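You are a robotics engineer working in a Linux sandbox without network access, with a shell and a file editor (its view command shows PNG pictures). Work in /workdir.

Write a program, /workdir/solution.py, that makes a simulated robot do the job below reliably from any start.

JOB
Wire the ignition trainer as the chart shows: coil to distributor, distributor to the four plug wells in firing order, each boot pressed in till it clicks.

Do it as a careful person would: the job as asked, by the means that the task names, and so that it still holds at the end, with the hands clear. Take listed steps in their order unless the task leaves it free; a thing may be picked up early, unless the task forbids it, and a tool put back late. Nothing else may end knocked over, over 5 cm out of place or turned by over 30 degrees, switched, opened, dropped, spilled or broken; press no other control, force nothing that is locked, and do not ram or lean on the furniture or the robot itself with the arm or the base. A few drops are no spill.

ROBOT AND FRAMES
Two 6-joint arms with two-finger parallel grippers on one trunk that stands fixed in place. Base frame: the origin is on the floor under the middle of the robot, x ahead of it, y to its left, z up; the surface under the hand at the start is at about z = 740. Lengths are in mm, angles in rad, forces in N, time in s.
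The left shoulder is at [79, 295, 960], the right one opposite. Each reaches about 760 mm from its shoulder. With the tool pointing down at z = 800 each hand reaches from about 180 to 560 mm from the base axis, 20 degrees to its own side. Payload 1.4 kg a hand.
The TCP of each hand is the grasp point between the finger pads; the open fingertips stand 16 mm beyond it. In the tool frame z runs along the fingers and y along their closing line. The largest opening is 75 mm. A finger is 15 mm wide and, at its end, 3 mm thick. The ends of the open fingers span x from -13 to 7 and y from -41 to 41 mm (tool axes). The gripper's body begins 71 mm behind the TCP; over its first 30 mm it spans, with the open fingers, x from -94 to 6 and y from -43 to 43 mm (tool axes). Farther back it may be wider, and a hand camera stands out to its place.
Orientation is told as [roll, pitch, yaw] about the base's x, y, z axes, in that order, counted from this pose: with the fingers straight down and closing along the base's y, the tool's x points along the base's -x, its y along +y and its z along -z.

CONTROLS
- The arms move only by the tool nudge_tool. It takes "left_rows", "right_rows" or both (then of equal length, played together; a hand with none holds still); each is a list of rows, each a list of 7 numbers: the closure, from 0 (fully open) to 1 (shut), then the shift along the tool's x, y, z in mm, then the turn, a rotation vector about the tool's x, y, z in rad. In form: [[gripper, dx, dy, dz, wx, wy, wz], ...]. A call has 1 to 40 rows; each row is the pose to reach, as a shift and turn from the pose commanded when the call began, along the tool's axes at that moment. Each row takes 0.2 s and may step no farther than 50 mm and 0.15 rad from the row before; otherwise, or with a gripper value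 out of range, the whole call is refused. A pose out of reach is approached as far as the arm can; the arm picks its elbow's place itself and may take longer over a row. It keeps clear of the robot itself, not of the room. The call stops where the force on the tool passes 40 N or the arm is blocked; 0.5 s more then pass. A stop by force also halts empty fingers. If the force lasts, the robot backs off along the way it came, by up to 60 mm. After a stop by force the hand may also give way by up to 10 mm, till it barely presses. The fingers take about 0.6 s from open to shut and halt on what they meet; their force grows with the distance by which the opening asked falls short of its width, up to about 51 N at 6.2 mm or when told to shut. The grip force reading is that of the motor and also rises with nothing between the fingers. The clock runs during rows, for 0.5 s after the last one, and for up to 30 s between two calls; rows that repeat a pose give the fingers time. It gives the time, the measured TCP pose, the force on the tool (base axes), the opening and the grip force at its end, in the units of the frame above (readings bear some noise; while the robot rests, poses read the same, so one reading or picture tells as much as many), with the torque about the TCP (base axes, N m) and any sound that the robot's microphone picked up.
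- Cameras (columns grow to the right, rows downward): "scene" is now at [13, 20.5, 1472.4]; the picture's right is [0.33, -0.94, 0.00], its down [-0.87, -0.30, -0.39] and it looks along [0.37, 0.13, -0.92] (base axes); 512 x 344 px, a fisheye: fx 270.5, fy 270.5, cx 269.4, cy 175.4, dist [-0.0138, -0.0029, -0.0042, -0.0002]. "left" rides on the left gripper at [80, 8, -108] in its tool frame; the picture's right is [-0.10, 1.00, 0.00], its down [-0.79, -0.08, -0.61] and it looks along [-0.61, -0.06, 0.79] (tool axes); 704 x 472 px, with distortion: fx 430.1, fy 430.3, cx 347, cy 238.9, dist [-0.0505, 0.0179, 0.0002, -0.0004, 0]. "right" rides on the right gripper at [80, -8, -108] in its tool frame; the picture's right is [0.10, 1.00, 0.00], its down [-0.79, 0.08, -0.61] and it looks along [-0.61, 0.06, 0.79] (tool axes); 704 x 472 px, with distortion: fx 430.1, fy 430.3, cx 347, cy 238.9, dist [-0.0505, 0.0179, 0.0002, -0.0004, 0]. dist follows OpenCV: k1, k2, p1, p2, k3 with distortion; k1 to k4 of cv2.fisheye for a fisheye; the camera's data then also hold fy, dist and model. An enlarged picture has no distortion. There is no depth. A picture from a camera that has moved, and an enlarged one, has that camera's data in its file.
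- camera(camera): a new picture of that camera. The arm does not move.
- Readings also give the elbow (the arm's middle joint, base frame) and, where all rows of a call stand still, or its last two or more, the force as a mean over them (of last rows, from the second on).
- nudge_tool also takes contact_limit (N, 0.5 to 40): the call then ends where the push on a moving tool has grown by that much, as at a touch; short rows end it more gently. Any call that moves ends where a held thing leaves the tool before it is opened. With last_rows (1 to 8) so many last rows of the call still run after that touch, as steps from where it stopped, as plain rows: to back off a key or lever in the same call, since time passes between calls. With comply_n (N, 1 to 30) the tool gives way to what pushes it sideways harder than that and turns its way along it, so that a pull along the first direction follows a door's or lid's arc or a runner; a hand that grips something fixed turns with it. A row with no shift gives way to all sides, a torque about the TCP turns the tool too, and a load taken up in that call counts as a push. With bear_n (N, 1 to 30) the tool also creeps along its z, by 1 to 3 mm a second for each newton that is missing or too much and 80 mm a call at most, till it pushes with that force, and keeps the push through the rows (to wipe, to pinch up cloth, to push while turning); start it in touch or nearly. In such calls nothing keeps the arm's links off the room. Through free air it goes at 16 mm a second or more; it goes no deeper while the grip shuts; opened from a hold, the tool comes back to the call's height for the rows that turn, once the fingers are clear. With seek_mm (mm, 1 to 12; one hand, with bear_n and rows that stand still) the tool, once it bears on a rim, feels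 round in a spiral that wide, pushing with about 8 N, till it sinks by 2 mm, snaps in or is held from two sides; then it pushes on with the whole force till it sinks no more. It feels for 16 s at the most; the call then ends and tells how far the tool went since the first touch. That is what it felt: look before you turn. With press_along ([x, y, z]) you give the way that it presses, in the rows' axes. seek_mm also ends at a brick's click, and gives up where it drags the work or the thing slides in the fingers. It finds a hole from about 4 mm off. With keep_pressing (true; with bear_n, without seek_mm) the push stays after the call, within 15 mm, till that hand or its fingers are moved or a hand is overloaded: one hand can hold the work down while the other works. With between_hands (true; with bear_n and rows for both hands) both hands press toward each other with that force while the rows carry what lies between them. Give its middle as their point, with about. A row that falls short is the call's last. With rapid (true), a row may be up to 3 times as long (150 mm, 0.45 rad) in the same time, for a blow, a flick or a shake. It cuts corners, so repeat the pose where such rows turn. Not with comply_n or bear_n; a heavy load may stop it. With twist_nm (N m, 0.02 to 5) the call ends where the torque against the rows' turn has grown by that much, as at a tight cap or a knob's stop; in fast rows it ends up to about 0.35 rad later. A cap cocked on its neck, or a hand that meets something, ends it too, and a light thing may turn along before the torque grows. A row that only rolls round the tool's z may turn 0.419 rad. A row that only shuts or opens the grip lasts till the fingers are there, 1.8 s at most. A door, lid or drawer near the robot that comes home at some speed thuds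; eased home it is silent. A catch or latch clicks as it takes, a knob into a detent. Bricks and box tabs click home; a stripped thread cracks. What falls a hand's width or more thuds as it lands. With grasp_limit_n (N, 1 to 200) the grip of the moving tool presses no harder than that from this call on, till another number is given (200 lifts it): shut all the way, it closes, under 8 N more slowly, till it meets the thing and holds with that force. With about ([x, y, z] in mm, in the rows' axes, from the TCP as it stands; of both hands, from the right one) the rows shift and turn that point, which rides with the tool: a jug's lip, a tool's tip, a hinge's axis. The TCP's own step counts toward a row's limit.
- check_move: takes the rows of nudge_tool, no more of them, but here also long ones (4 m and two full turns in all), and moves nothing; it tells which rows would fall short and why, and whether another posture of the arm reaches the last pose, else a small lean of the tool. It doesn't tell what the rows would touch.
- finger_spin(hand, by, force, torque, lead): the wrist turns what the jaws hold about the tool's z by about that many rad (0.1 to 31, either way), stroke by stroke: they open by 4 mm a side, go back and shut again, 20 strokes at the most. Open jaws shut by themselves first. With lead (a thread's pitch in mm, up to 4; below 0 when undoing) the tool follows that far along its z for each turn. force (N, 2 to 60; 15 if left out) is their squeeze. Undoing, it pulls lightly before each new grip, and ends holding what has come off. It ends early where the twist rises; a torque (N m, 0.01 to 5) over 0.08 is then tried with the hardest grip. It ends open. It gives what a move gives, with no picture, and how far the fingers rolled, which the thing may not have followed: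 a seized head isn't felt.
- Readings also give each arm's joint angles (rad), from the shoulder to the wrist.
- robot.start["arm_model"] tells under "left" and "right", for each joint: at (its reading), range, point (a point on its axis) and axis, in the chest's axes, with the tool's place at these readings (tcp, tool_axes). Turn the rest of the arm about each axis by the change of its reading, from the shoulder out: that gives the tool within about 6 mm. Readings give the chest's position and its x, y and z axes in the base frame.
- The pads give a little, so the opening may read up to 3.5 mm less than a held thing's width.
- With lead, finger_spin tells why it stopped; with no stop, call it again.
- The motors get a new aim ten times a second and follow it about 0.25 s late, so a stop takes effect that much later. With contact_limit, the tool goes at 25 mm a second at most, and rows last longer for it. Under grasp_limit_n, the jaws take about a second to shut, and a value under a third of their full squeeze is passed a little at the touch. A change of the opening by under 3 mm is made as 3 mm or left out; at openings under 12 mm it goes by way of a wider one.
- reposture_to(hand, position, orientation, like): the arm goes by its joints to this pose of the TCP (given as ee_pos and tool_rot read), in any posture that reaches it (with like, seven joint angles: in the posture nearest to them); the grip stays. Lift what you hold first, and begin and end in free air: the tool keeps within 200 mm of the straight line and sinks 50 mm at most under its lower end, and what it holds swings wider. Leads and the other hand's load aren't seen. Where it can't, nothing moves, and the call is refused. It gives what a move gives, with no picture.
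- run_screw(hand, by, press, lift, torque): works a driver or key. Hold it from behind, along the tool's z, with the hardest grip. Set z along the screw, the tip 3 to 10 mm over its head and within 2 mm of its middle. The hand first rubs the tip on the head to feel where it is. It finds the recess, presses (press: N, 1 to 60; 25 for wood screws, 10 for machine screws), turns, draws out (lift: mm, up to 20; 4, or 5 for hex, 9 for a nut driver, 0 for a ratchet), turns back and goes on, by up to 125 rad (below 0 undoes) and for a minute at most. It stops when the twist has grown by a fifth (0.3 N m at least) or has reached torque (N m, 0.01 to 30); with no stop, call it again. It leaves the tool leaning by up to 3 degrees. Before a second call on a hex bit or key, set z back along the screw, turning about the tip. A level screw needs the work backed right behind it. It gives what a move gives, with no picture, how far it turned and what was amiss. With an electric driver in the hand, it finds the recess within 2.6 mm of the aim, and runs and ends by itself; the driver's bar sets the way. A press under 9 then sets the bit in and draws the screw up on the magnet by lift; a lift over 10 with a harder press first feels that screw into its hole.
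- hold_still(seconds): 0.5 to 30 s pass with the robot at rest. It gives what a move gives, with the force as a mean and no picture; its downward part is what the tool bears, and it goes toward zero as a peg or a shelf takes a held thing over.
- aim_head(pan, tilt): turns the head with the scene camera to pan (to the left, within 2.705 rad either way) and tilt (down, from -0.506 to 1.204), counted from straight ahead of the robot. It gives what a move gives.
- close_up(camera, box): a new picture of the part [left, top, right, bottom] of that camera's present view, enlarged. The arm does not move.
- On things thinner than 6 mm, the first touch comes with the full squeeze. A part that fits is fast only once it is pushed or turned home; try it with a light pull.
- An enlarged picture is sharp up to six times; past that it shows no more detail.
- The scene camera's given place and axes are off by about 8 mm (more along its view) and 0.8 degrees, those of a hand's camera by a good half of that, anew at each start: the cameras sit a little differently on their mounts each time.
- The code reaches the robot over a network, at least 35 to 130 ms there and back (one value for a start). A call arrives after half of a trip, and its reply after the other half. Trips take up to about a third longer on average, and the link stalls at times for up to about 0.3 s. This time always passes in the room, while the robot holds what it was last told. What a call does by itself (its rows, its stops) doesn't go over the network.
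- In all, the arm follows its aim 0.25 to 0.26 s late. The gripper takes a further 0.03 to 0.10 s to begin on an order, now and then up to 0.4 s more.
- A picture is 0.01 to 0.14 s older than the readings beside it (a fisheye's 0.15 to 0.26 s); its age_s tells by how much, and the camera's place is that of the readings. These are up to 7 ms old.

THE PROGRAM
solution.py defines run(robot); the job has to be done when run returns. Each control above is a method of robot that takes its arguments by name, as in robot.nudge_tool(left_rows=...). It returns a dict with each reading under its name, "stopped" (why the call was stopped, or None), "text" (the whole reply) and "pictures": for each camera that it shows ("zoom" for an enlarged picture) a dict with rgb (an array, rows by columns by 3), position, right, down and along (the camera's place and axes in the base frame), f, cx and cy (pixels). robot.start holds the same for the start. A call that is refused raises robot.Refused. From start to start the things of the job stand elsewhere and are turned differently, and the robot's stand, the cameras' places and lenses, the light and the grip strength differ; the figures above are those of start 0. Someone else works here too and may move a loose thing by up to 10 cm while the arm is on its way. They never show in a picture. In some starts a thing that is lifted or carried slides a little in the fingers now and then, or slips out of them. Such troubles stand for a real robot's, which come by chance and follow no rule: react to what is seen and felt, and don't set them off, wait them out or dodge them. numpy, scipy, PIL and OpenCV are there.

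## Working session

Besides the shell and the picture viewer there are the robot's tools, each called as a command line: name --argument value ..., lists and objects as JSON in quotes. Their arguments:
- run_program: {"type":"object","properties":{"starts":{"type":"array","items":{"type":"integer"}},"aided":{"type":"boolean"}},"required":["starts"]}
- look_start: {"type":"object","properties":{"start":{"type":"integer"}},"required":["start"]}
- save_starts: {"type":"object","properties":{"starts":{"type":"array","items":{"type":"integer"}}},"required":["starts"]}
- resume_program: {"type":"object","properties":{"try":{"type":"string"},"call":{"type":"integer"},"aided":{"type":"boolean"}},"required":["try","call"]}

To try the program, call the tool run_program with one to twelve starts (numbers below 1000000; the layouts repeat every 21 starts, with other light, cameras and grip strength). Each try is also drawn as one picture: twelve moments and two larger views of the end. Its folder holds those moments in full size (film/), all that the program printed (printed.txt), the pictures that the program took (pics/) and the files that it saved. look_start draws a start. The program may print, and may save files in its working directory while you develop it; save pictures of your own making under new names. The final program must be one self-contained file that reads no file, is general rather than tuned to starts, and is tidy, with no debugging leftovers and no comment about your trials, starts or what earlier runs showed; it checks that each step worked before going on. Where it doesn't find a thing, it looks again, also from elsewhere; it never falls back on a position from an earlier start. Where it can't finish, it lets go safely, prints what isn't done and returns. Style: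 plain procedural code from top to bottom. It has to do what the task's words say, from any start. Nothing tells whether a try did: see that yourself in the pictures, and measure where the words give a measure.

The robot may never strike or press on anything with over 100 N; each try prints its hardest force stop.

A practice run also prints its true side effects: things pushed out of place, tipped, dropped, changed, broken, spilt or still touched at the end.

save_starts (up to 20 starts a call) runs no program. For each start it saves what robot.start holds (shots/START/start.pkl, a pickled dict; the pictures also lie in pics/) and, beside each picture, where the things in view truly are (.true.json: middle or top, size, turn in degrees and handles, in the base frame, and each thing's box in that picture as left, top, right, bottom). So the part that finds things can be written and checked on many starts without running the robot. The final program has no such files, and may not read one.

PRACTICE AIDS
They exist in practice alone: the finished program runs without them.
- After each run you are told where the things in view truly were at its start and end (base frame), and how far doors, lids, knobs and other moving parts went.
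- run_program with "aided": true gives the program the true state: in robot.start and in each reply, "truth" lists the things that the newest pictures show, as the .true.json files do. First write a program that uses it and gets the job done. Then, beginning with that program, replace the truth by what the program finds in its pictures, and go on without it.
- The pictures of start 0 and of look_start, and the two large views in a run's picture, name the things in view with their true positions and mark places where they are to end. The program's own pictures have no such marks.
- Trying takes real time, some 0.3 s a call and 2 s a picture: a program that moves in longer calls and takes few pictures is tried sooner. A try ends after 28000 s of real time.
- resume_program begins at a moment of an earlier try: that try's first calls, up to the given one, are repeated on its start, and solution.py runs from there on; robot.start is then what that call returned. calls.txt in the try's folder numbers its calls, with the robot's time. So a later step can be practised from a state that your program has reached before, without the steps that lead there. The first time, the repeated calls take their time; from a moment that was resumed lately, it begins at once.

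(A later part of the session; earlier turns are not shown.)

```bash
cd /workdir && cat parts/10_base* parts/20_cams* parts/25_hand*
```

```text
"""Wire the ignition trainer: coil to distributor, then the plug leads in firing order.

Lengths are in mm and angles in rad. "World" is the base frame as the scene camera sees the
trainer in it. Each arm's readings are tied to the world by an error model that every picture
of its hand camera refines.
"""
import itertools
from types import SimpleNamespace

import cv2
import numpy as np
from scipy import ndimage
from scipy.sparse import coo_matrix
from scipy.sparse.csgraph import dijkstra
from scipy.spatial import cKDTree

SIDE = {"left": 1, "right": -1}
OTHER = {"left": "right", "right": "left"}
X, Y, UP = np.eye(3)
TABLE = 740.0

# The trainer in its own frame: origin under the distributor's middle, x away from the robot.
SOCKETS = {
    "coil": (0, 104, 842), "centre": (0, 0, 848),
    "tower 1": (-25, -25, 834), "tower 3": (-25, 25, 834),
    "tower 4": (25, 25, 834), "tower 2": (25, -25, 834),
    "well 1": (0, -126, 800), "well 2": (0, -214, 800),
    "well 3": (0, -302, 800), "well 4": (0, -390, 800),
}
PLATE = (-72.0, 72.0, -459.7, 153.7, 746.0)  # near, far, right, left, top

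# Boots: length and radius of the nose, and whole length without the strain relief.
BOOTS = {"short": (13.0, 4.0, 43.0), "long": (20.0, 5.5, 64.0)}
BOOT_RADIUS = 9.0

# Leads in the order of the job: the cord's length and the sockets of its left and right end.
LEADS = {
    "coil lead": (240.0, "coil", "centre"),
    "lead 1": (280.0, "tower 1", "well 1"),
    "lead 3": (490.0, "tower 3", "well 3"),
    "lead 4": (590.0, "tower 4", "well 4"),
    "lead 2": (370.0, "tower 2", "well 2"),
}
# The last tower can only be got at from the right, so the left hand passes this lead's end on.
PASSED_ON = "lead 2"
PATIENCE = 4  # setbacks that are put up with for one lead
MOST_LAID = 4  # times that other leads are laid aside for one lead


# ---------------------------------------------------------------- geometry

def unit(v):
    v = np.asarray(v, float)
    return v / np.maximum(np.linalg.norm(v, axis=-1, keepdims=True), 1e-9)


def size(v):
    return np.linalg.norm(v, axis=-1)


def turn(w):
    return cv2.Rodrigues(np.asarray(w, float))[0]


def turn_of(R):
    return cv2.Rodrigues(np.ascontiguousarray(R))[0].ravel()


def across(v, axis):
    """The unit part of v that is square to the unit vector axis."""
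    return unit(v - axis * np.sum(v * axis, -1, keepdims=True))


def heading(angle):
    return np.stack([np.cos(angle), np.sin(angle), np.zeros_like(angle)], -1)


POINTING_DOWN = np.diag([-1.0, 1.0, -1.0])


def tool_axes(azimuth, tilt):
    """A tool that is swung up from straight down toward the azimuth, its camera underneath."""
    return turn(azimuth * UP) @ turn(-tilt * Y) @ POINTING_DOWN


# ---------------------------------------------------------------- kinematics

JOINT_LOW = np.array([-2.583, -1.535, 0.035, -1.535, 0.035, -2.059])
JOINT_HIGH = np.array([3.019, 2.059, 3.054, 1.535, 3.106, 2.059])
UPPER_ARM, FOREARM, WRIST_LINK = 264.0, 252.24, 74.0
WRIST_TO_TCP = np.array([44.0, 0.0, 166.3])


def about(axis, angle):
    """Rotations about a unit axis by one or many angles."""
    K, angle = np.cross(np.eye(3), axis), np.asarray(angle)[..., None, None]
    return np.eye(3) + np.sin(angle) * K + (1 - np.cos(angle)) * (K @ K)


def chain(hand, q):
    """The tool's place and axes, and the joints' places and axes, for one or many postures."""
    s, q = SIDE[hand], np.moveaxis(q, -1, 0)
    R = about(UP, -s * q[0])
    p = (60, 300 * s, 960) + 20 * R[..., 0]
    points, axes = [p - 20 * R[..., 0]], [-s * R[..., 2]]
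    for angle, link in ((q[1], (0, 0, UPPER_ARM)), (q[2] - np.pi / 2, (245, 0, 60)),
                        (q[3], (WRIST_LINK, 0, 0))):
        points.append(p)
        axes.append(R[..., 1])
        R = R @ about(Y, angle)
        p = p + R @ link
    axes.append(s * R[..., 2])
    R = R @ about(UP, s * (q[4] - np.pi / 2))
    axes.append(-s * R[..., 0])
    R = R @ about(X, -s * q[5]) @ about(Y, np.pi / 2)
    return p + R @ WRIST_TO_TCP, R, np.stack(points + [p, p], -2), np.stack(axes, -2)


def solve(hand, p, R, offsets=0.0):
    """Joint angles for one or many tool poses, and how far (rad) they stay from any limit."""
    s = SIDE[hand]
    x, y, z = R[..., 0], R[..., 1], R[..., 2]
    wrist = p - R @ WRIST_TO_TCP - (60, 300 * s, 960)
    azimuth = np.arctan2(wrist[..., 1], wrist[..., 0])
    out = np.stack([np.cos(azimuth), np.sin(azimuth), 0 * azimuth], -1)
    slope = np.arctan2(z[..., 2], np.sum(z * out, -1))
    slope = np.where(slope > np.pi / 2, slope - 2 * np.pi, slope)
    swing = np.arcsin(np.clip(np.sum(z * np.cross(UP, out), -1), -1, 1))
    normal = np.cos(slope)[..., None] * UP - np.sin(slope)[..., None] * out
    roll = np.arctan2(np.sum(normal * y, -1), -np.sum(normal * x, -1))
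    a = size(wrist[..., :2]) - 20 - WRIST_LINK * np.cos(slope)
    b = wrist[..., 2] - WRIST_LINK * np.sin(slope)
    span, spread = np.hypot(a, b), UPPER_ARM ** 2 - FOREARM ** 2
    upper = np.arctan2(b, a) + np.arccos(np.clip((span + spread / span) / (2 * UPPER_ARM), -1, 1))
    lower = np.arctan2(b, a) - np.arccos(np.clip((span - spread / span) / (2 * FOREARM), -1, 1))
    lower = lower - np.arctan2(60, 245)
    q = np.stack([-s * azimuth, np.pi / 2 - upper, upper - lower, lower - slope,
                  np.pi / 2 + s * swing, -s * roll], -1)
    room = np.minimum(q - offsets - JOINT_LOW, JOINT_HIGH - q + offsets).min(-1)
    return q, np.minimum(room, (UPPER_ARM + FOREARM - span) / 150)


def read_pose(reply, hand):
    roll, pitch, yaw = reply[hand + "_tool_rot"]
    R = turn(yaw * UP) @ turn(pitch * Y) @ turn(roll * X) @ POINTING_DOWN
    return np.array(reply[hand + "_ee_pos"], float), R


# An arm's error model: offsets of the joints, their sag under the links' weight, a shift of the
# arm's foot, and a shift and turn of the camera on its mount.
ARM_SPREAD = np.r_[[0.03] * 6, 0.002, 0.002, 0.005, 0.005, [9.0] * 3, [4.5, 3.5, 5.5], [0.006] * 3]
LINK_WEIGHTS = np.array([0.0147, 0.0098, 0.0039, 0.0039, 0.0059])  # N m for each mm of lever


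def misreading(hand, q, errors):
    """By how much the joints' true angles exceed their readings q."""
    p, R, points, axes = chain(hand, q)
    middles = np.vstack([(points[1:4] + points[2:5]) / 2, points[4], p + R @ (-44, 0, -100)])
    loads = [np.cross(UP, LINK_WEIGHTS[j - 1:] @ (middles[j - 1:] - points[j])) @ axes[j]
             for j in range(1, 5)]
    return errors[:6] + np.r_[0, errors[6:10] * loads, 0]


def true_tool(hand, q, errors):
    """Where the tool is in the world when the joints read q."""
    p, R = chain(hand, q + misreading(hand, q, errors))[:2]
    return p + errors[10:13], R

# ---------------------------------------------------------------- cameras and outlines

def camera_axes(cam):
    return np.array([cam["right"], cam["down"], cam["along"]], float)


def placed(cam, position, axes):
    return dict(cam, position=position, right=axes[0], down=axes[1], along=axes[2])


def nudged_camera(cam, change):
    """The camera after a shift (the first three values) and a turn about its own place."""
    return placed(cam, cam["position"] + change[:3], camera_axes(cam) @ turn(change[3:6]).T)


def project(cam, points):
    local = (np.asarray(points, float) - cam["position"]) @ camera_axes(cam).T
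    flat = local[..., :2] / np.maximum(local[..., 2:], 1.0)
    r2 = np.sum(flat ** 2, -1, keepdims=True)
    k = cam.get("dist")
    if cam.get("model") == "fisheye":
        angle = np.arctan(np.sqrt(r2 + 1e-12))
        flat = flat * angle * np.polyval([*k[::-1], 1], angle ** 2) / np.sqrt(r2 + 1e-12)
    elif k is not None:
        r2, skew = np.minimum(r2, 2.0), np.array([k[3], k[2]])
        radial = np.polyval([k[4], k[1], k[0], 1], r2)
        flat = flat * (radial + 2 * flat @ skew[:, None]) + r2 * skew
    return flat * (cam["f"], cam.get("fy", cam["f"])) + (cam["cx"], cam["cy"])


def ray(cam, pixels):
    pixels = np.asarray(pixels, float)
    K = np.array([[cam["f"], 0, cam["cx"]], [0, cam.get("fy", cam["f"]), cam["cy"]], [0, 0, 1]])
    undo = cv2.fisheye.undistortPoints if cam.get("model") == "fisheye" else cv2.undistortPoints
    flat = undo(pixels.reshape(-1, 1, 2), K, np.array(cam.get("dist", [0] * 4), float))
    local = np.c_[flat.reshape(-1, 2), np.ones(len(flat))]
    return unit(local @ camera_axes(cam)).reshape(*pixels.shape[:-1], 3)


def at_height(cam, pixels, z):
    d = ray(cam, pixels)
    return cam["position"] + d * (z - cam["position"][2]) / d[..., 2:]


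def in_view(cam, pixels, rim=4):
    height, width = cam["rgb"].shape[:2]
    return np.all((pixels > rim) & (pixels < (width - 1 - rim, height - 1 - rim)), -1)


def prepared(picture):
    smooth = cv2.GaussianBlur(picture["rgb"].astype(np.float32), (0, 0), 0.8)
    return dict(picture, smooth=smooth, tones=np.log(smooth + 20))


def sample(image, pixels):
    grid = pixels.astype(np.float32).reshape(len(pixels), -1, 2)
    values = cv2.remap(image, grid, None, cv2.INTER_LINEAR, borderMode=cv2.BORDER_REPLICATE)
    return values.reshape(*pixels.shape[:-1], *image.shape[2:])


# An outline is an array of samples: place, direction along the edge, outward direction, and the
# way in which the colour's logarithm changes outward (all zero: any change).
DARK = np.array([1, 1, 1]) / 3
RED = np.array([-1, 0.5, 0.5])
BRASS = np.array([-0.4, -0.6, 1])
ANY = np.zeros(3)


def outline(places, along, outward, tone):
    return np.stack(np.broadcast_arrays(places, along, outward, tone), 1)


def arc(centre, radius, tone, angles, u=X, v=Y):
    c, s = np.cos(angles)[:, None], np.sin(angles)[:, None]
    return outline(centre + radius * (c * u + s * v), c * v - s * u, c * u + s * v, tone)


def line(a, b, outward, tone, count):
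    a, b = np.array(a, float), np.array(b, float)
    return outline(a + (b - a) * (np.arange(count)[:, None] + 0.5) / count, unit(b - a), outward, tone)


def flanks(eye, a, b, radius, tone, count):
    """The two sides of a cylinder from a to b, as seen from the eye."""
    axis = unit(b - a)
    toward = across(eye - a, axis)
    lean = radius / max((eye - a) @ toward, 2 * radius)
    sides = [lean * toward + s * np.sqrt(1 - lean ** 2) * np.cross(axis, toward) for s in (1, -1)]
    return np.concatenate([line(a + radius * n, b + radius * n, n, tone, count) for n in sides])


def drawn(cam, edges):
    """An outline's pixels, its outward normals there, and which samples can be seen."""
    pixels, ahead, beside = project(cam, [edges[:, 0], edges[:, 0] + 0.2 * edges[:, 1],
                                          edges[:, 0] + 0.2 * edges[:, 2]])
    normals = unit((ahead - pixels)[:, ::-1] * (1, -1))
    normals *= np.where(np.sum(normals * (beside - pixels), -1) < 0, -1, 1)[:, None]
    seen = in_view(cam, pixels) & ((edges[:, 0] - cam["position"]) @ cam["along"] > 20)
    if "hidden" in cam:
        seen &= sample(cam["hidden"], pixels[:, None])[:, 0] == 0
    return pixels, normals, seen


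def contrast(cam, pixels, step, tone):
    change = sample(cam["tones"], pixels + step) - sample(cam["tones"], pixels - step)
    return np.where(tone.any(-1), np.sum(change * tone, -1), 0.6 * size(change))


def snap(cam, edges, reach):
    """For each sample the best edge within reach (px): its pixel, its normal and a weight."""
    pixels, normals, seen = drawn(cam, edges)
    n, rows = normals[:, None], np.arange(len(edges))
    steps = np.arange(-reach - 0.5, reach + 0.6, 0.5)
    found = contrast(cam, pixels[:, None] + steps[:, None] * n, n, edges[:, None, 3])
    inner = found[:, 1:-1]
    peaks = (inner >= found[:, 2:]) & (inner > found[:, :-2])
    merit = peaks * np.sqrt(np.clip(inner, 0, 0.6)) * np.exp(-0.5 * (steps[1:-1] / reach) ** 2)
    best = merit.argmax(1)
    pixels = pixels + steps[best + 1, None] * normals
    # The edge proper lies where the colour is half way between those of its two sides.
    for _ in range(2):
        colours = sample(cam["smooth"], pixels[:, None] + np.linspace(-2, 2, 9)[:, None] * n)
        jump = colours[:, -1:] - colours[:, :1]
        share = np.sum((colours - colours[:, :1]) * jump, -1) / (np.sum(jump ** 2, -1) + 1e-6)
        offset = 2.25 - 0.5 * np.clip(share, 0, 1).sum(1)
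        pixels = pixels + np.clip(offset, -0.7, 0.7)[:, None] * normals
    return pixels, normals, seen * peaks[rows, best] * np.clip((inner[rows, best] - 0.04) / 0.1, 0, 1)


def search(views_of, prior, cov, count=6000, seed=0):
    """The values, of the many that the prior allows, at which the outlines suit their pictures best.

    views_of(values) lists pairs of a camera and an outline. Gives the values and their merit."""
    root, dice, parts = np.linalg.cholesky(cov), np.random.default_rng(seed), []
    nudged = [views_of(prior + 0.05 * column) for column in root.T]
    for k, (cam, edges) in enumerate(views_of(prior)):
        pixels, normals, seen = drawn(cam, edges)
        seen = np.flatnonzero(seen)[::1 + seen.sum() // 160]
        slopes = np.array([(project(v[k][0], v[k][1][seen, 0]) - pixels[seen]) / 0.05 for v in nudged])
        if len(seen):
            parts.append((cam, pixels[seen, None], normals[seen, None], edges[seen, None, 3], slopes))
    if not parts:
        return prior, 0.0
    slopes = np.concatenate([part[4] for part in parts], 1)
    motion = np.einsum("inc,jnc->ij", slopes, slopes) / slopes.shape[1]
    step = max(np.sqrt(np.trace(motion)) / 6, 2.0)
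    draws = 1.2 * dice.standard_normal((count, len(prior)))
    while True:
        merit = np.concatenate([
            np.clip(contrast(cam, pixels + np.einsum("di,inc->ndc", draws, slope), step * normals, tone)
                    / 0.25, -1, 1) for cam, pixels, normals, tone, slope in parts]).mean(0)
        merit -= 0.006 * np.sum(draws ** 2, 1)
        best = draws[np.argsort(-merit)[:40]]
        if step < 1.6:
            return prior + root @ best[0], merit.max()
        spread = np.linalg.cholesky(np.linalg.inv(2 * np.eye(len(prior)) + 2 * motion / step ** 2))
        draws = (best[:, None] + dice.standard_normal((40, 30, len(prior))) @ spread.T)
        draws, step = np.vstack([best, *draws]), step / 1.5


def support(views, within=1.2):
    """The share of the visible samples that lie on a fitting edge of their picture."""
    hits = total = 0
    for cam, edges in views:
        pixels, _, seen = drawn(cam, edges)
        found, _, weight = snap(cam, edges, 2 * within)
        hits += np.sum(weight * (size(found - pixels) < within))
        total += seen.sum()
    return hits / max(total, 12)


def adjust(views_of, prior, cov, start=None, reaches=(8, 5, 3, 2, 2), noise=0.6):
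    """Fit values to pictures: the values, their covariance and the support that they find."""
    x = np.array(prior if start is None else start, float)
    belief, deltas = np.linalg.inv(cov), 0.01 * np.sqrt(np.diag(cov))

    def pixels_at(values):
        return np.concatenate([project(cam, edges[:, 0]) for cam, edges in views_of(values)])

    for reach in reaches:
        found, normals, weight = (np.concatenate(part) for part in
                                  zip(*[snap(cam, edges, reach) for cam, edges in views_of(x)]))
        pixels = pixels_at(x)
        miss = np.sum((found - pixels) * normals, -1)
        J = np.stack([np.sum((pixels_at(x + d) - pixels) * normals, -1) for d in np.diag(deltas)], 1)
        J, step = J / deltas, np.zeros(len(x))
        for scale in np.linspace(reach, max(noise, reach / 4), 6):
            w = weight / (1 + ((miss - J @ step) / scale) ** 2) ** 2 / max(noise, reach / 3) ** 2
            information = belief + J.T @ (w[:, None] * J)
            step = np.linalg.solve(information, J.T @ (w * miss) + belief @ (prior - x))
        x = x + step
    return x, np.linalg.inv(information), support(views_of(x), 2 * noise)



# ---------------------------------------------------------------- the hand and its camera

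# A finger, in tool axes and outward from its inner face: its ridge on the camera's side and the
# slanting edge of its inner face.
FINGER_RIDGE = np.array([(6.5, 3, 16), (6.5, 4, 8), (6.5, 5.6, 0), (6.5, 6.7, -8), (6.5, 12.7, -24),
                         (6.5, 19.5, -40)])
FINGER_SLANT = np.array([(-4.9, 0, 16), (-8.4, 0, 12), (-14.1, 0, 6), (-20.2, 0, -2), (-29.1, 0, -16),
                         (-41.2, 0, -34)])


def mount(hand, errors=np.zeros(19)):
    """The hand camera's place and axes in the tool's frame."""
    s = SIDE[hand]
    along = unit([-0.609, -0.06 * s, 0.791])
    right = across(np.array([-0.0975 * s, 0.995, 0]), along)
    axes = np.array([right, np.cross(along, right), along])
    return np.array([79.8, 7.8 * s, -108]) + errors[13:16], axes @ turn(errors[16:19]).T


def joints_at_picture(hand, picture):
    place, axes = mount(hand)
    R = camera_axes(picture).T @ axes
    return solve(hand, picture["position"] - R @ place, R)[0]


def hand_camera(hand, picture, errors):
    """The picture with the place and axes that its camera truly had, by the error model."""
    p, R = true_tool(hand, picture["joints"], errors)
    place, axes = mount(hand, errors)
    return placed(picture, p + R @ place, axes @ R.T)


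def finger_outline(opening):
    parts = []
    for s in (1, -1):
        ridge, slant = ((edge + (0, opening / 2, 0)) * (1, s, 1) for edge in (FINGER_RIDGE, FINGER_SLANT))
        parts += [line(a, b, s * Y, DARK, 4) for a, b in itertools.pairwise(ridge)]
        parts += [line(a, b, (UP - X) / 2 - s * Y, DARK, 4) for a, b in itertools.pairwise(slant)]
        parts.append(line(ridge[0] - 2.7 * s * Y, ridge[0] - 0.5 * s * Y, UP, DARK, 4))
    return np.concatenate(parts)


def blotted(cam, bodies, rim):
    """A mask of what convex bodies, given by their corners, hide from the camera."""
    mask = np.zeros(cam["rgb"].shape[:2], np.uint8)
    for corners in bodies:
        hull = cv2.convexHull(np.clip(project(cam, corners), -9000, 9000).astype(np.int32))
        cv2.fillConvexPoly(mask, hull, 1)
        cv2.polylines(mask, [hull], True, 1, rim)
    return mask


def finger_bodies(opening):
    """The fingers, slice by slice, in the tool's frame."""
    ridge = np.vstack([FINGER_RIDGE, (6.5, 27, -64)])
    bodies = []
    for s, (a, b) in itertools.product((1, -1), itertools.pairwise(ridge)):
        corners = [corner for x, y, z in (a, b) for corner in
                   ((x, y, z), (x, 0, z), (np.interp(z, (-64, -2, 16), (-62, -20.2, -4.9)), 0, z))]
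        bodies.append((np.array(corners) + (0, opening / 2, 0)) * (1, s, 1))
    return bodies + [np.array(list(itertools.product((7, -94), (-70, 70), (-56, -66))))]


def find_mount(hand, picture, opening, errors, cov):
    """Refine the camera's mount from the fingers in its picture; also tell how well they fit."""
    edges, picture = finger_outline(opening), dict(picture, hidden=0 * picture["hidden"])

    def views_of(values):
        return [(placed(picture, *mount(hand, np.r_[errors[:13], values])), edges)]

    start = search(views_of, errors[13:], cov[13:, 13:])[0]
    values, spread, fit = adjust(views_of, errors[13:], cov[13:, 13:], start, (5, 3, 2))
    errors, cov = np.r_[errors[:13], values], cov.copy()
    cov[13:, 13:] = spread + np.diag([0.3] * 3 + [0.002] * 3) ** 2
    return errors, cov, fit


PICTURE_NOISE = np.diag([0.8] * 3 + [0.004] * 3) ** 2  # of a camera's pose, beyond the error model


def learn_from(hand, pictures, edges_for, errors, cov, tries=1):
    """Fit a hand's pictures from one place to outlines in the world, and let the error model follow.

    Gives the fitted camera, the new errors and their covariance, and the fit's support."""
    def change_from(cam, values):
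        other = hand_camera(hand, pictures[0], values)
        return np.r_[other["position"] - cam["position"], turn_of(camera_axes(other).T @ camera_axes(cam))]

    def views_of(values):
        moved = nudged_camera(cam, values)
        return [(placed(picture, moved["position"], camera_axes(moved)), edges) for picture in pictures]

    cam = hand_camera(hand, pictures[0], errors)
    J = np.stack([change_from(cam, errors + d) for d in np.diag(0.01 * ARM_SPREAD)], 1) / (0.01 * ARM_SPREAD)
    S = J @ cov @ J.T + PICTURE_NOISE
    edges, fits = edges_for(cam["position"]), []
    for start in [search(views_of, np.zeros(6), S, seed=seed)[0] for seed in range(tries)]:
        edges = edges_for(cam["position"] + start[:3])
        fits.append(adjust(views_of, np.zeros(6), S, start, (6, 4, 2.5, 2), 0.8))
    change, spread, fit = max(fits, key=lambda fit: fit[2] - 0.005 * fit[0] @ np.linalg.solve(S, fit[0]))
    gain = cov @ J.T @ np.linalg.inv(S)
    learnt = errors + gain @ change
    learnt += gain @ (J @ (learnt - errors) - change_from(cam, learnt))
    return nudged_camera(cam, change), learnt, cov - gain @ (S - spread) @ gain.T, fit
```

```bash
cd /workdir && cat parts/30_trainer* parts/35_boots* parts/50_setup*
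```

```text
# ---------------------------------------------------------------- the trainer

# Solids are upright blocks with round corners: middle (x, y), half sizes, corner radius and top.
TRAINER_SOLIDS = np.array(
    [(0, -153, 72, 306, 0, 746), (0, -258, 34, 160, 10, 790), (0, 0, 0, 0, 48, 819), (0, 104, 0, 0, 26, 826)]
    + [(x, y, 0, 0, 16 if "well" in name else 10, z) for name, (x, y, z) in SOCKETS.items()], float)
RING = np.linspace(0, 2 * np.pi, 12, endpoint=False)


def gap_to(solids, points):
    beside = size(np.maximum(np.abs(points[..., None, :2] - solids[:, :2]) - solids[:, 2:4], 0)) - solids[:, 4]
    return np.maximum(beside, points[..., None, 2] - solids[:, 5]).min(-1)


def to_world(site, points):
    return np.asarray(points, float) @ site.axes.T + site.origin


def to_trainer(site, points):
    return (points - site.origin) @ site.axes


def with_boots(seated):
    """The trainer's solids with the boots that are in these sockets."""
    boots = [(x, y, 0, 0, BOOT_RADIUS, z + (50 if "well" in name else 36))
             for name, (x, y, z) in SOCKETS.items() if name in seated]
    return np.vstack([TRAINER_SOLIDS, *boots])


def socket_outline(name, eye, empty, count):
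    """A socket's edges as seen from the eye, in the trainer's frame, with count samples on a short edge."""
    bore, rim, wall = {"well": (5.9, 13.5, 15.6), "coil": (4.3, 8.1, 10.3)}.get(name[:4], (4.3, 7.3, 9.4))
    mouth = np.array(SOCKETS[name], float)
    sight, fan = unit(eye - mouth), np.linspace(0.5, 1.2, count)
    parts, rims = [flanks(eye, mouth - 2 * UP, mouth - 10 * UP, wall, ANY, count)], []
    angles = np.arctan2(sight[1], sight[0]) + np.r_[-fan, fan]
    if empty:
        rims.append(arc(mouth, rim, ANY, angles + np.pi * (sight[2] > 0)))
    if empty and sight[2] > 0.08:
        ring = np.linspace(0, 2 * np.pi, 3 * count, endpoint=False)
        parts.append(arc(mouth, bore, DARK if "well" in name else ANY, ring))
    if "well" not in name:
        rims.append(arc(mouth - 1.2 * UP, wall, ANY, angles[::2]))
        rims.append(arc(mouth, rim, ANY, angles[1::2]) if empty else arc(mouth, 8.9, -DARK, angles[1::2]))
    for edges in rims if sight[2] < 0.4 else ():
        edges[:, 2] = UP
        parts.append(edges)
    return np.concatenate(parts)


def trainer_outline(site, eye, seated=(), target=None):
    """The trainer's edges that can be seen from the eye, in the world; those of a target socket more densely."""
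    eye, parts = to_trainer(site, eye), []
    blocks = ((PLATE, TABLE, DARK, (50, 30, 14, 14)),  # the plate, its name tag and the cover's flange
              ((-69.2, -54.9, -353.1, -162.9, 746), 746, -DARK, (12, 12, 5, 5)),
              ((-50.2, 50.2, -434.9, -80.7, 753), 746, -DARK, (20, 0, 8, 8)))
    for (near, far, right, left, top), foot, tone, counts in blocks:
        sides = (((near, right), (near, left), -X), ((far, right), (far, left), X),
                 ((near, right), (far, right), -Y), ((near, left), (far, left), Y))
        for (a, b, outward), count in zip(sides, counts):
            z = foot if (eye[:2] - a) @ outward[:2] > 0 else top
            parts.append(line((*a, z), (*b, z), outward, tone, count))
    parts += [arc(np.array([-61, y, 749.3]), 5.3, -DARK, RING[::2]) for y in (143.2, -449.2)]
    parts += [socket_outline(name, eye, name not in seated, 10 if name == target else 4) for name in SOCKETS]
    skirt = arc(790.1 * UP, 47.7, RED, np.arctan2(eye[1], eye[0]) + np.linspace(-1.2, 1.2, 14))
    skirt[:, 2] = -UP
    edges = np.concatenate(parts + [skirt, flanks(eye, 792 * UP, 814 * UP, 47.7, RED, 6),
                                    flanks(eye, 104 * Y + 755 * UP, 104 * Y + 805 * UP, 26.7, DARK, 6)])
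    sights = edges[:, :1] + unit(eye - edges[:, :1]) * np.r_[3:30:3, 30:240:7][:, None]
    edges = edges[(gap_to(with_boots(seated), sights) > -1.5).all(1)]
    edges[:, :3] = edges[:, :3] @ site.axes.T
    edges[:, 0] += site.origin
    return edges


def spot_trainer(cam):
    """The trainer's rough place and yaw: a dark plate with a red cap, on a light table."""
    tones = cam["tones"]
    light, red = tones.mean(2), np.clip(-tones @ RED, 0, 0.4).astype(np.float32)
    near, far, right, left, top = PLATE
    ys = np.linspace(right + 15, left - 15, 16)
    plate = ([(near + 7, y, top) for y in ys if not -330 < y < -180]
             + [(near + 25, y, top) for y in (60, 100, 140, -70)] + [(x, right + 8, top) for x in (-40, 0, 40)])
    around = ([(near - 10, y, TABLE) for y in ys] + [(-30, y, 790) for y in np.linspace(-100, -420, 8)]
              + [(x, y, TABLE) for x in (-50, -20) for y in (left + 12, right - 12)])
    cap = [(x, y, 822) for x in (-35, -10, 10, 35) for y in (-12, 12)] + [(0, y, 824) for y in (-38, 38, 86, 122)]
    grid = np.stack(np.meshgrid(np.arange(330, 680, 5.0), np.arange(-150, 450, 5.0), [0]), -1).reshape(-1, 1, 3)
    found = []
    for yaw in np.linspace(-0.3, 0.3, 21):
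        dark, bright, capped = (sample(image, project(cam, grid + points @ about(UP, yaw).T)).mean(1)
                                for image, points in ((light, plate), (light, around), (red, cap)))
        merit = bright - dark + 2 * capped
        found.append((merit.max(), *grid[merit.argmax(), 0, :2], yaw))
    return np.array(max(found)[1:])


def site_at(values):
    return SimpleNamespace(origin=np.r_[values[:2], 0], yaw=values[2], axes=about(UP, values[2]))


def fit_trainer(cams, rough, seated, known):
    """The trainer's place and yaw, unless they are known, with the scene camera's error and the support for them."""
    first, doubt = site_at(rough), np.array([12, 12, 0.025]) / (1000 if known else 1)
    edges = trainer_outline(first, cams[0]["position"], seated)

    def views_of(values):
        moved, shifted = site_at(values), edges.copy()
        shifted[:, 0] = to_world(moved, to_trainer(first, edges[:, 0]))
        return [(nudged_camera(cam, values[3:]), shifted) for cam in cams]

    prior = np.r_[rough, np.zeros(6)]
    start = search(views_of, prior, np.diag([*doubt, 3, 3, 8, 0.005, 0.005, 0.005]) ** 2)[0]
    values, _, fit = adjust(views_of, prior, np.diag([*4 * doubt, 5, 5, 8, 0.008, 0.008, 0.008]) ** 2, start)
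    return values, fit


# ---------------------------------------------------------------- boots in pictures

def ramp(values, low, high):
    return np.clip((values - low) / (high - low), 0, 1).astype(np.float32)


def tinted(cam, cast=0.0):
    """The picture with maps of its light, and of how much each pixel looks like cord, brass or rubber."""
    r, g, b = np.moveaxis(cam["tones"] - cast, -1, 0)
    red, blue = ramp(r - g, 0.55, 0.85), ramp(b - r, 0.4, 0.7)
    brass = ramp(g - b, 0.1, 0.25) * ramp(r - b, 0.25, 0.45) * (1 - red)
    light = np.max([r, g, b], 0).astype(np.float32)
    level = np.percentile(light, 65)
    return dict(cam, red=red, blue=blue, brass=brass, light=light,
                rubber=ramp(level - light, 0.3, 0.55) * (1 - red) * (1 - blue))


def new_boot(kind, colour, tip, axis):
    """A boot; its axis runs from its back, where the cord enters, to its tip."""
    return SimpleNamespace(kind=kind, colour=colour, tip=tip, axis=axis, back=tip - BOOTS[kind][2] * axis)


def boot_merit(cams, boots):
    """How much the pictures look like each of many boots, from 0 to 1."""
    def look(name, alongs, asides=(0,)):
        along, aside = np.array(list(itertools.product(alongs, asides)), float).T[:, :, None]
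        places = boots.back[:, None] + along * boots.axis[:, None] + aside * side[:, None]
        return sample(cam[name], project(cam, places))

    nose, radius, length = BOOTS[boots.kind]
    body, snout = np.linspace(3, length - nose - 3, 4), length - nose + np.array([0.3, 0.7]) * nose
    merit = 1.0
    for cam in cams:
        side = unit(np.cross(boots.axis, boots.back - cam["position"]))
        cord = np.sort(look(boots.colour, (-9, -13, -18, -23), (-1.5, 1.5)), 1)[:, 3:].mean(1)
        dark = np.c_[look("rubber", body, (-7, 0, 7)), look("rubber", (-3.5,), (-2, 2))].mean(1)
        front = look("brass" if boots.kind == "short" else "rubber", snout, (2 - radius, radius - 2)).mean(1)
        level = np.median(look("light", body, (-4, 4)), 1)[:, None]
        around = np.c_[look("light", body, (-11, 11)), look("light", snout, (-radius - 3, radius + 3)),
                       look("light", (length + 3,), (-2, 2)), look("light", (-5,), (-8, 8))]
        around = ramp(around - level, 0.1, 0.5).mean(1)
        merit = merit * (0.05 + 0.95 * cord) * dark ** 2 * (0.1 + 0.9 * front) * (0.2 + 0.8 * around)
    return merit ** (1 / len(cams))


def boot_outline(boot, eye, shown=99.0):
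    """A boot's edges as seen from the eye, as far back as it is shown behind its nose."""
    def face(back, r, tone, angles, outward):
        centre = tip - back * axis
        edges = arc(centre, r, tone, np.array(angles), side, toward * np.sign((centre - eye) @ outward))
        edges[:, 2] = outward
        return edges

    nose, radius, length = BOOTS[boot.kind]
    tip, axis, tone = boot.tip, boot.axis, BRASS if boot.kind == "short" else DARK
    toward = across(eye - tip, axis)
    side, corners = np.cross(axis, toward), np.linspace(0.3, np.arccos((radius + 0.7) / 8.9), 3)
    corners = np.r_[corners, np.pi - corners]
    parts = [flanks(eye, tip - 3.5 * axis, tip - (nose - 1.5) * axis, radius, tone, 6),
             flanks(eye, tip - (nose + 1) * axis, tip - min(length - 3, nose + shown) * axis, 8.95, DARK, 8),
             face(0, radius - 1.7, tone, np.r_[0.8:2.34:4j], axis), face(nose, 8.9, DARK, corners, axis)]
    if boot.kind == "short" or shown < length:
        # Only the edge at the nose's root tells a boot that leans toward the eye from one that leans away.
        shoulder, span = tip - nose * axis, np.linspace(1.5 - radius, radius - 1.5, int(radius) + (boot.kind == "long"))
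        root = radius if (eye - shoulder) @ axis > 0 else 8.9
        parts.append(arc(shoulder, root, DARK if boot.kind == "short" else -DARK, np.arccos(span / root), side, toward))
        parts[-1][:, 2] = axis
    if shown > length:
        parts += [face(length, 7.5, DARK, corners[[1, 4]], -axis),
                  flanks(eye, tip - (length + 8) * axis, tip - (length + 13) * axis, 4, ANY, 2)]
    return np.concatenate(parts)


def moved_boot(boot, values):
    """The boot, or as many as there are values, after a shift of its middle and a small turn about it."""
    half, axis = BOOTS[boot.kind][2] / 2, unit(boot.axis + np.cross(values[..., 3:], boot.axis))
    return new_boot(boot.kind, boot.colour, boot.tip + values[..., :3] + half * (axis - boot.axis), axis)


def fit_boot(cams, boot, spread):
    """Fit a boot to pictures, given the spread of its shift and turn. Its merit tells how well that went."""
    def views_of(values):
        return [(cam, boot_outline(moved_boot(boot, values), cam["position"])) for cam in cams]

    dice, best = np.random.default_rng(0), np.zeros((30, 6))
    for scale in (1.0, 0.5, 0.3, 0.15):
        draws = np.vstack([best, *(best + scale * dice.standard_normal((60, 30, 6)))])
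        merit = boot_merit(cams, moved_boot(boot, draws * spread)) - 0.004 * np.sum(draws ** 2, 1)
        best = draws[np.argsort(-merit)[:30]]
    reach = np.clip(1.6 * cams[0]["f"] / ((boot.tip - cams[0]["position"]) @ cams[0]["along"]), 2, 6)
    values, _, fit = adjust(views_of, np.zeros(6), np.diag(spread) ** 2, best[0] * spread, (reach, reach, 2, 2), 0.8)
    boot = moved_boot(boot, values)
    boot.merit = np.sqrt(max(merit.max(), 0) * fit)
    return boot


def fit_held(cams, boot, narrowed, spread):
    """Fit a held boot, which the fingers have narrowed by about that share, to pictures in the tool's frame.

    spread is that of its shift along itself, across the fingers and out of them, of its pitch and
    its lean, and of the narrowing."""
    def moved(values):
        return moved_boot(boot, np.r_[values[:3] @ axes, values[3:5] @ axes[1:]])

    def views_of(values):
        edges = boot_outline(moved(values), cams[0]["position"], 9)
        edges[:, 0, 1] -= (edges[:, 0, 1] - moved(values).tip[1]) * (narrowed + values[5])
        return [(cam, edges) for cam in cams]

    axes, cov, fits = np.array([boot.axis, Y, np.cross(boot.axis, Y)]), np.diag(spread) ** 2, []
    for pitch in (-spread[3], 0.0, spread[3]):
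        start = search(views_of, np.r_[0, 0, 0, pitch, 0, 0], cov * np.diag([1, 1, 1, 0.1, 1, 1]), 3000)[0]
        values = adjust(views_of, np.zeros(6), cov, start, (6, 4, 3, 2), 0.7)[0]
        fits.append((np.mean([support(views_of(values), within) for within in (0.5, 1.0, 1.5)]), values))
    merit, values = max(fits, key=lambda fit: fit[0] - 0.01 * np.sum((fit[1] / spread) ** 2))
    boot = moved(values)
    boot.merit, boot.narrowed = merit, narrowed + values[5]
    return boot


# ---------------------------------------------------------------- getting to know the place

HEAD_POSES = ((0, 1.1), (0.2, 1.0), (-0.2, 1.15))


def look_anew(job):
    """Turn the head to its next pose, and find the trainer in its view. Once found, the trainer fixes the world."""
    for _ in HEAD_POSES:
        pan, tilt = next(job.head_poses)
        job.reply = ask(job, job.robot.aim_head, pan=pan, tilt=tilt)
        send(job, {"left": np.array([job.arms["left"].aim])})
        whole = scene_picture(job)
        rough = np.r_[job.site.origin[:2], job.site.yaw] if job.site else spot_trainer(whole)
        cams = [scene_picture(job, to_world(site_at(rough), (0, y, 800))) for y in (30, -160, -350)]
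        values, fit = fit_trainer(cams, rough, job.seated, known=bool(job.site))
        log("trainer", values, fit, keep=cams)
        if fit > 0.4:
            job.site, job.scene_error = job.site or site_at(values), job.scene_error + values[3:]
            return
    raise Trouble("the trainer was not found")


# Views for each arm's calibration: the point looked at (trainer's frame), the tool's azimuth
# and tilt, and the distance.
CALIBRATION_VIEWS = {
    "left": (((0, -30, 800), -0.3, 0.3, 340), ((0, 20, 820), 0.5, 0.7, 260), ((0, 20, 820), -1.2, 0.5, 250),
             ((0, -40, 820), -0.5, 0.85, 230), ((-20, 60, 790), 1.3, 0.15, 270)),
    "right": (((0, -300, 790), 0.2, 0.3, 340), ((0, -370, 790), -0.5, 0.6, 250), ((0, -330, 790), 1.3, 0.4, 260),
              ((0, -60, 810), 0.8, 0.8, 250), ((-20, -380, 780), -1.3, 0.15, 270)),
}


def calibrate(job, hand):
    """Tie the arm's readings to the world by looking at the trainer from several postures."""
    arm, good, mounted = job.arms[hand], 0, False
    for point, azimuth, tilt, distance in CALIBRATION_VIEWS[hand]:
        R = tool_axes(azimuth + job.site.yaw, tilt)
        places = (to_world(job.site, point) - R @ mount(hand, arm.errors)[0]
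                  - np.arange(distance, distance + 200, 20)[:, None] * (R @ unit([-0.38, 0, 0.92])))
        q, room = reach(job, hand, places, R[None])
        usable = (room > 0.08) & (np.minimum(*room_around(job, hand, q)) > 45)
        if not usable.any():
            log("no view", hand, point)
            continue
        travel(job, hand, places[usable.argmax()], R)
        picture = hand_picture(job, hand)
        if not mounted:
            errors, cov, fit = find_mount(hand, picture, opening_of(job, hand), arm.errors, arm.cov)
            mounted = fit > 0.75
            log("mount", hand, errors[13:16], fit)
            if not mounted:
                continue
            arm.errors, arm.cov = errors, cov
            picture = hand_picture(job, hand)
        cam, errors, cov, fit = learn_from(hand, [picture], lambda eye: trainer_outline(job.site, eye),
                                           arm.errors, arm.cov)
        log("view", hand, fit, cam["position"] - hand_camera(hand, picture, arm.errors)["position"], keep=cam)
        if fit > 0.45:
            arm.errors, arm.cov, good = errors, cov, good + 1
    if good < 2:
        raise Trouble(f"the {hand} arm could not be calibrated")
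    arm.calibration = arm.errors.copy(), arm.cov.copy()


def new_job(robot):
    """What is known of the robot, the trainer and the leads."""
    return SimpleNamespace(robot=robot, reply=robot.start, arms={hand: new_arm(robot.start, hand) for hand in SIDE},
                           head_poses=itertools.cycle(HEAD_POSES), scene=None, scene_error=np.zeros(6), site=None,
                           lying={}, tried=[], laid=0, heard=set(), seated=set())
```

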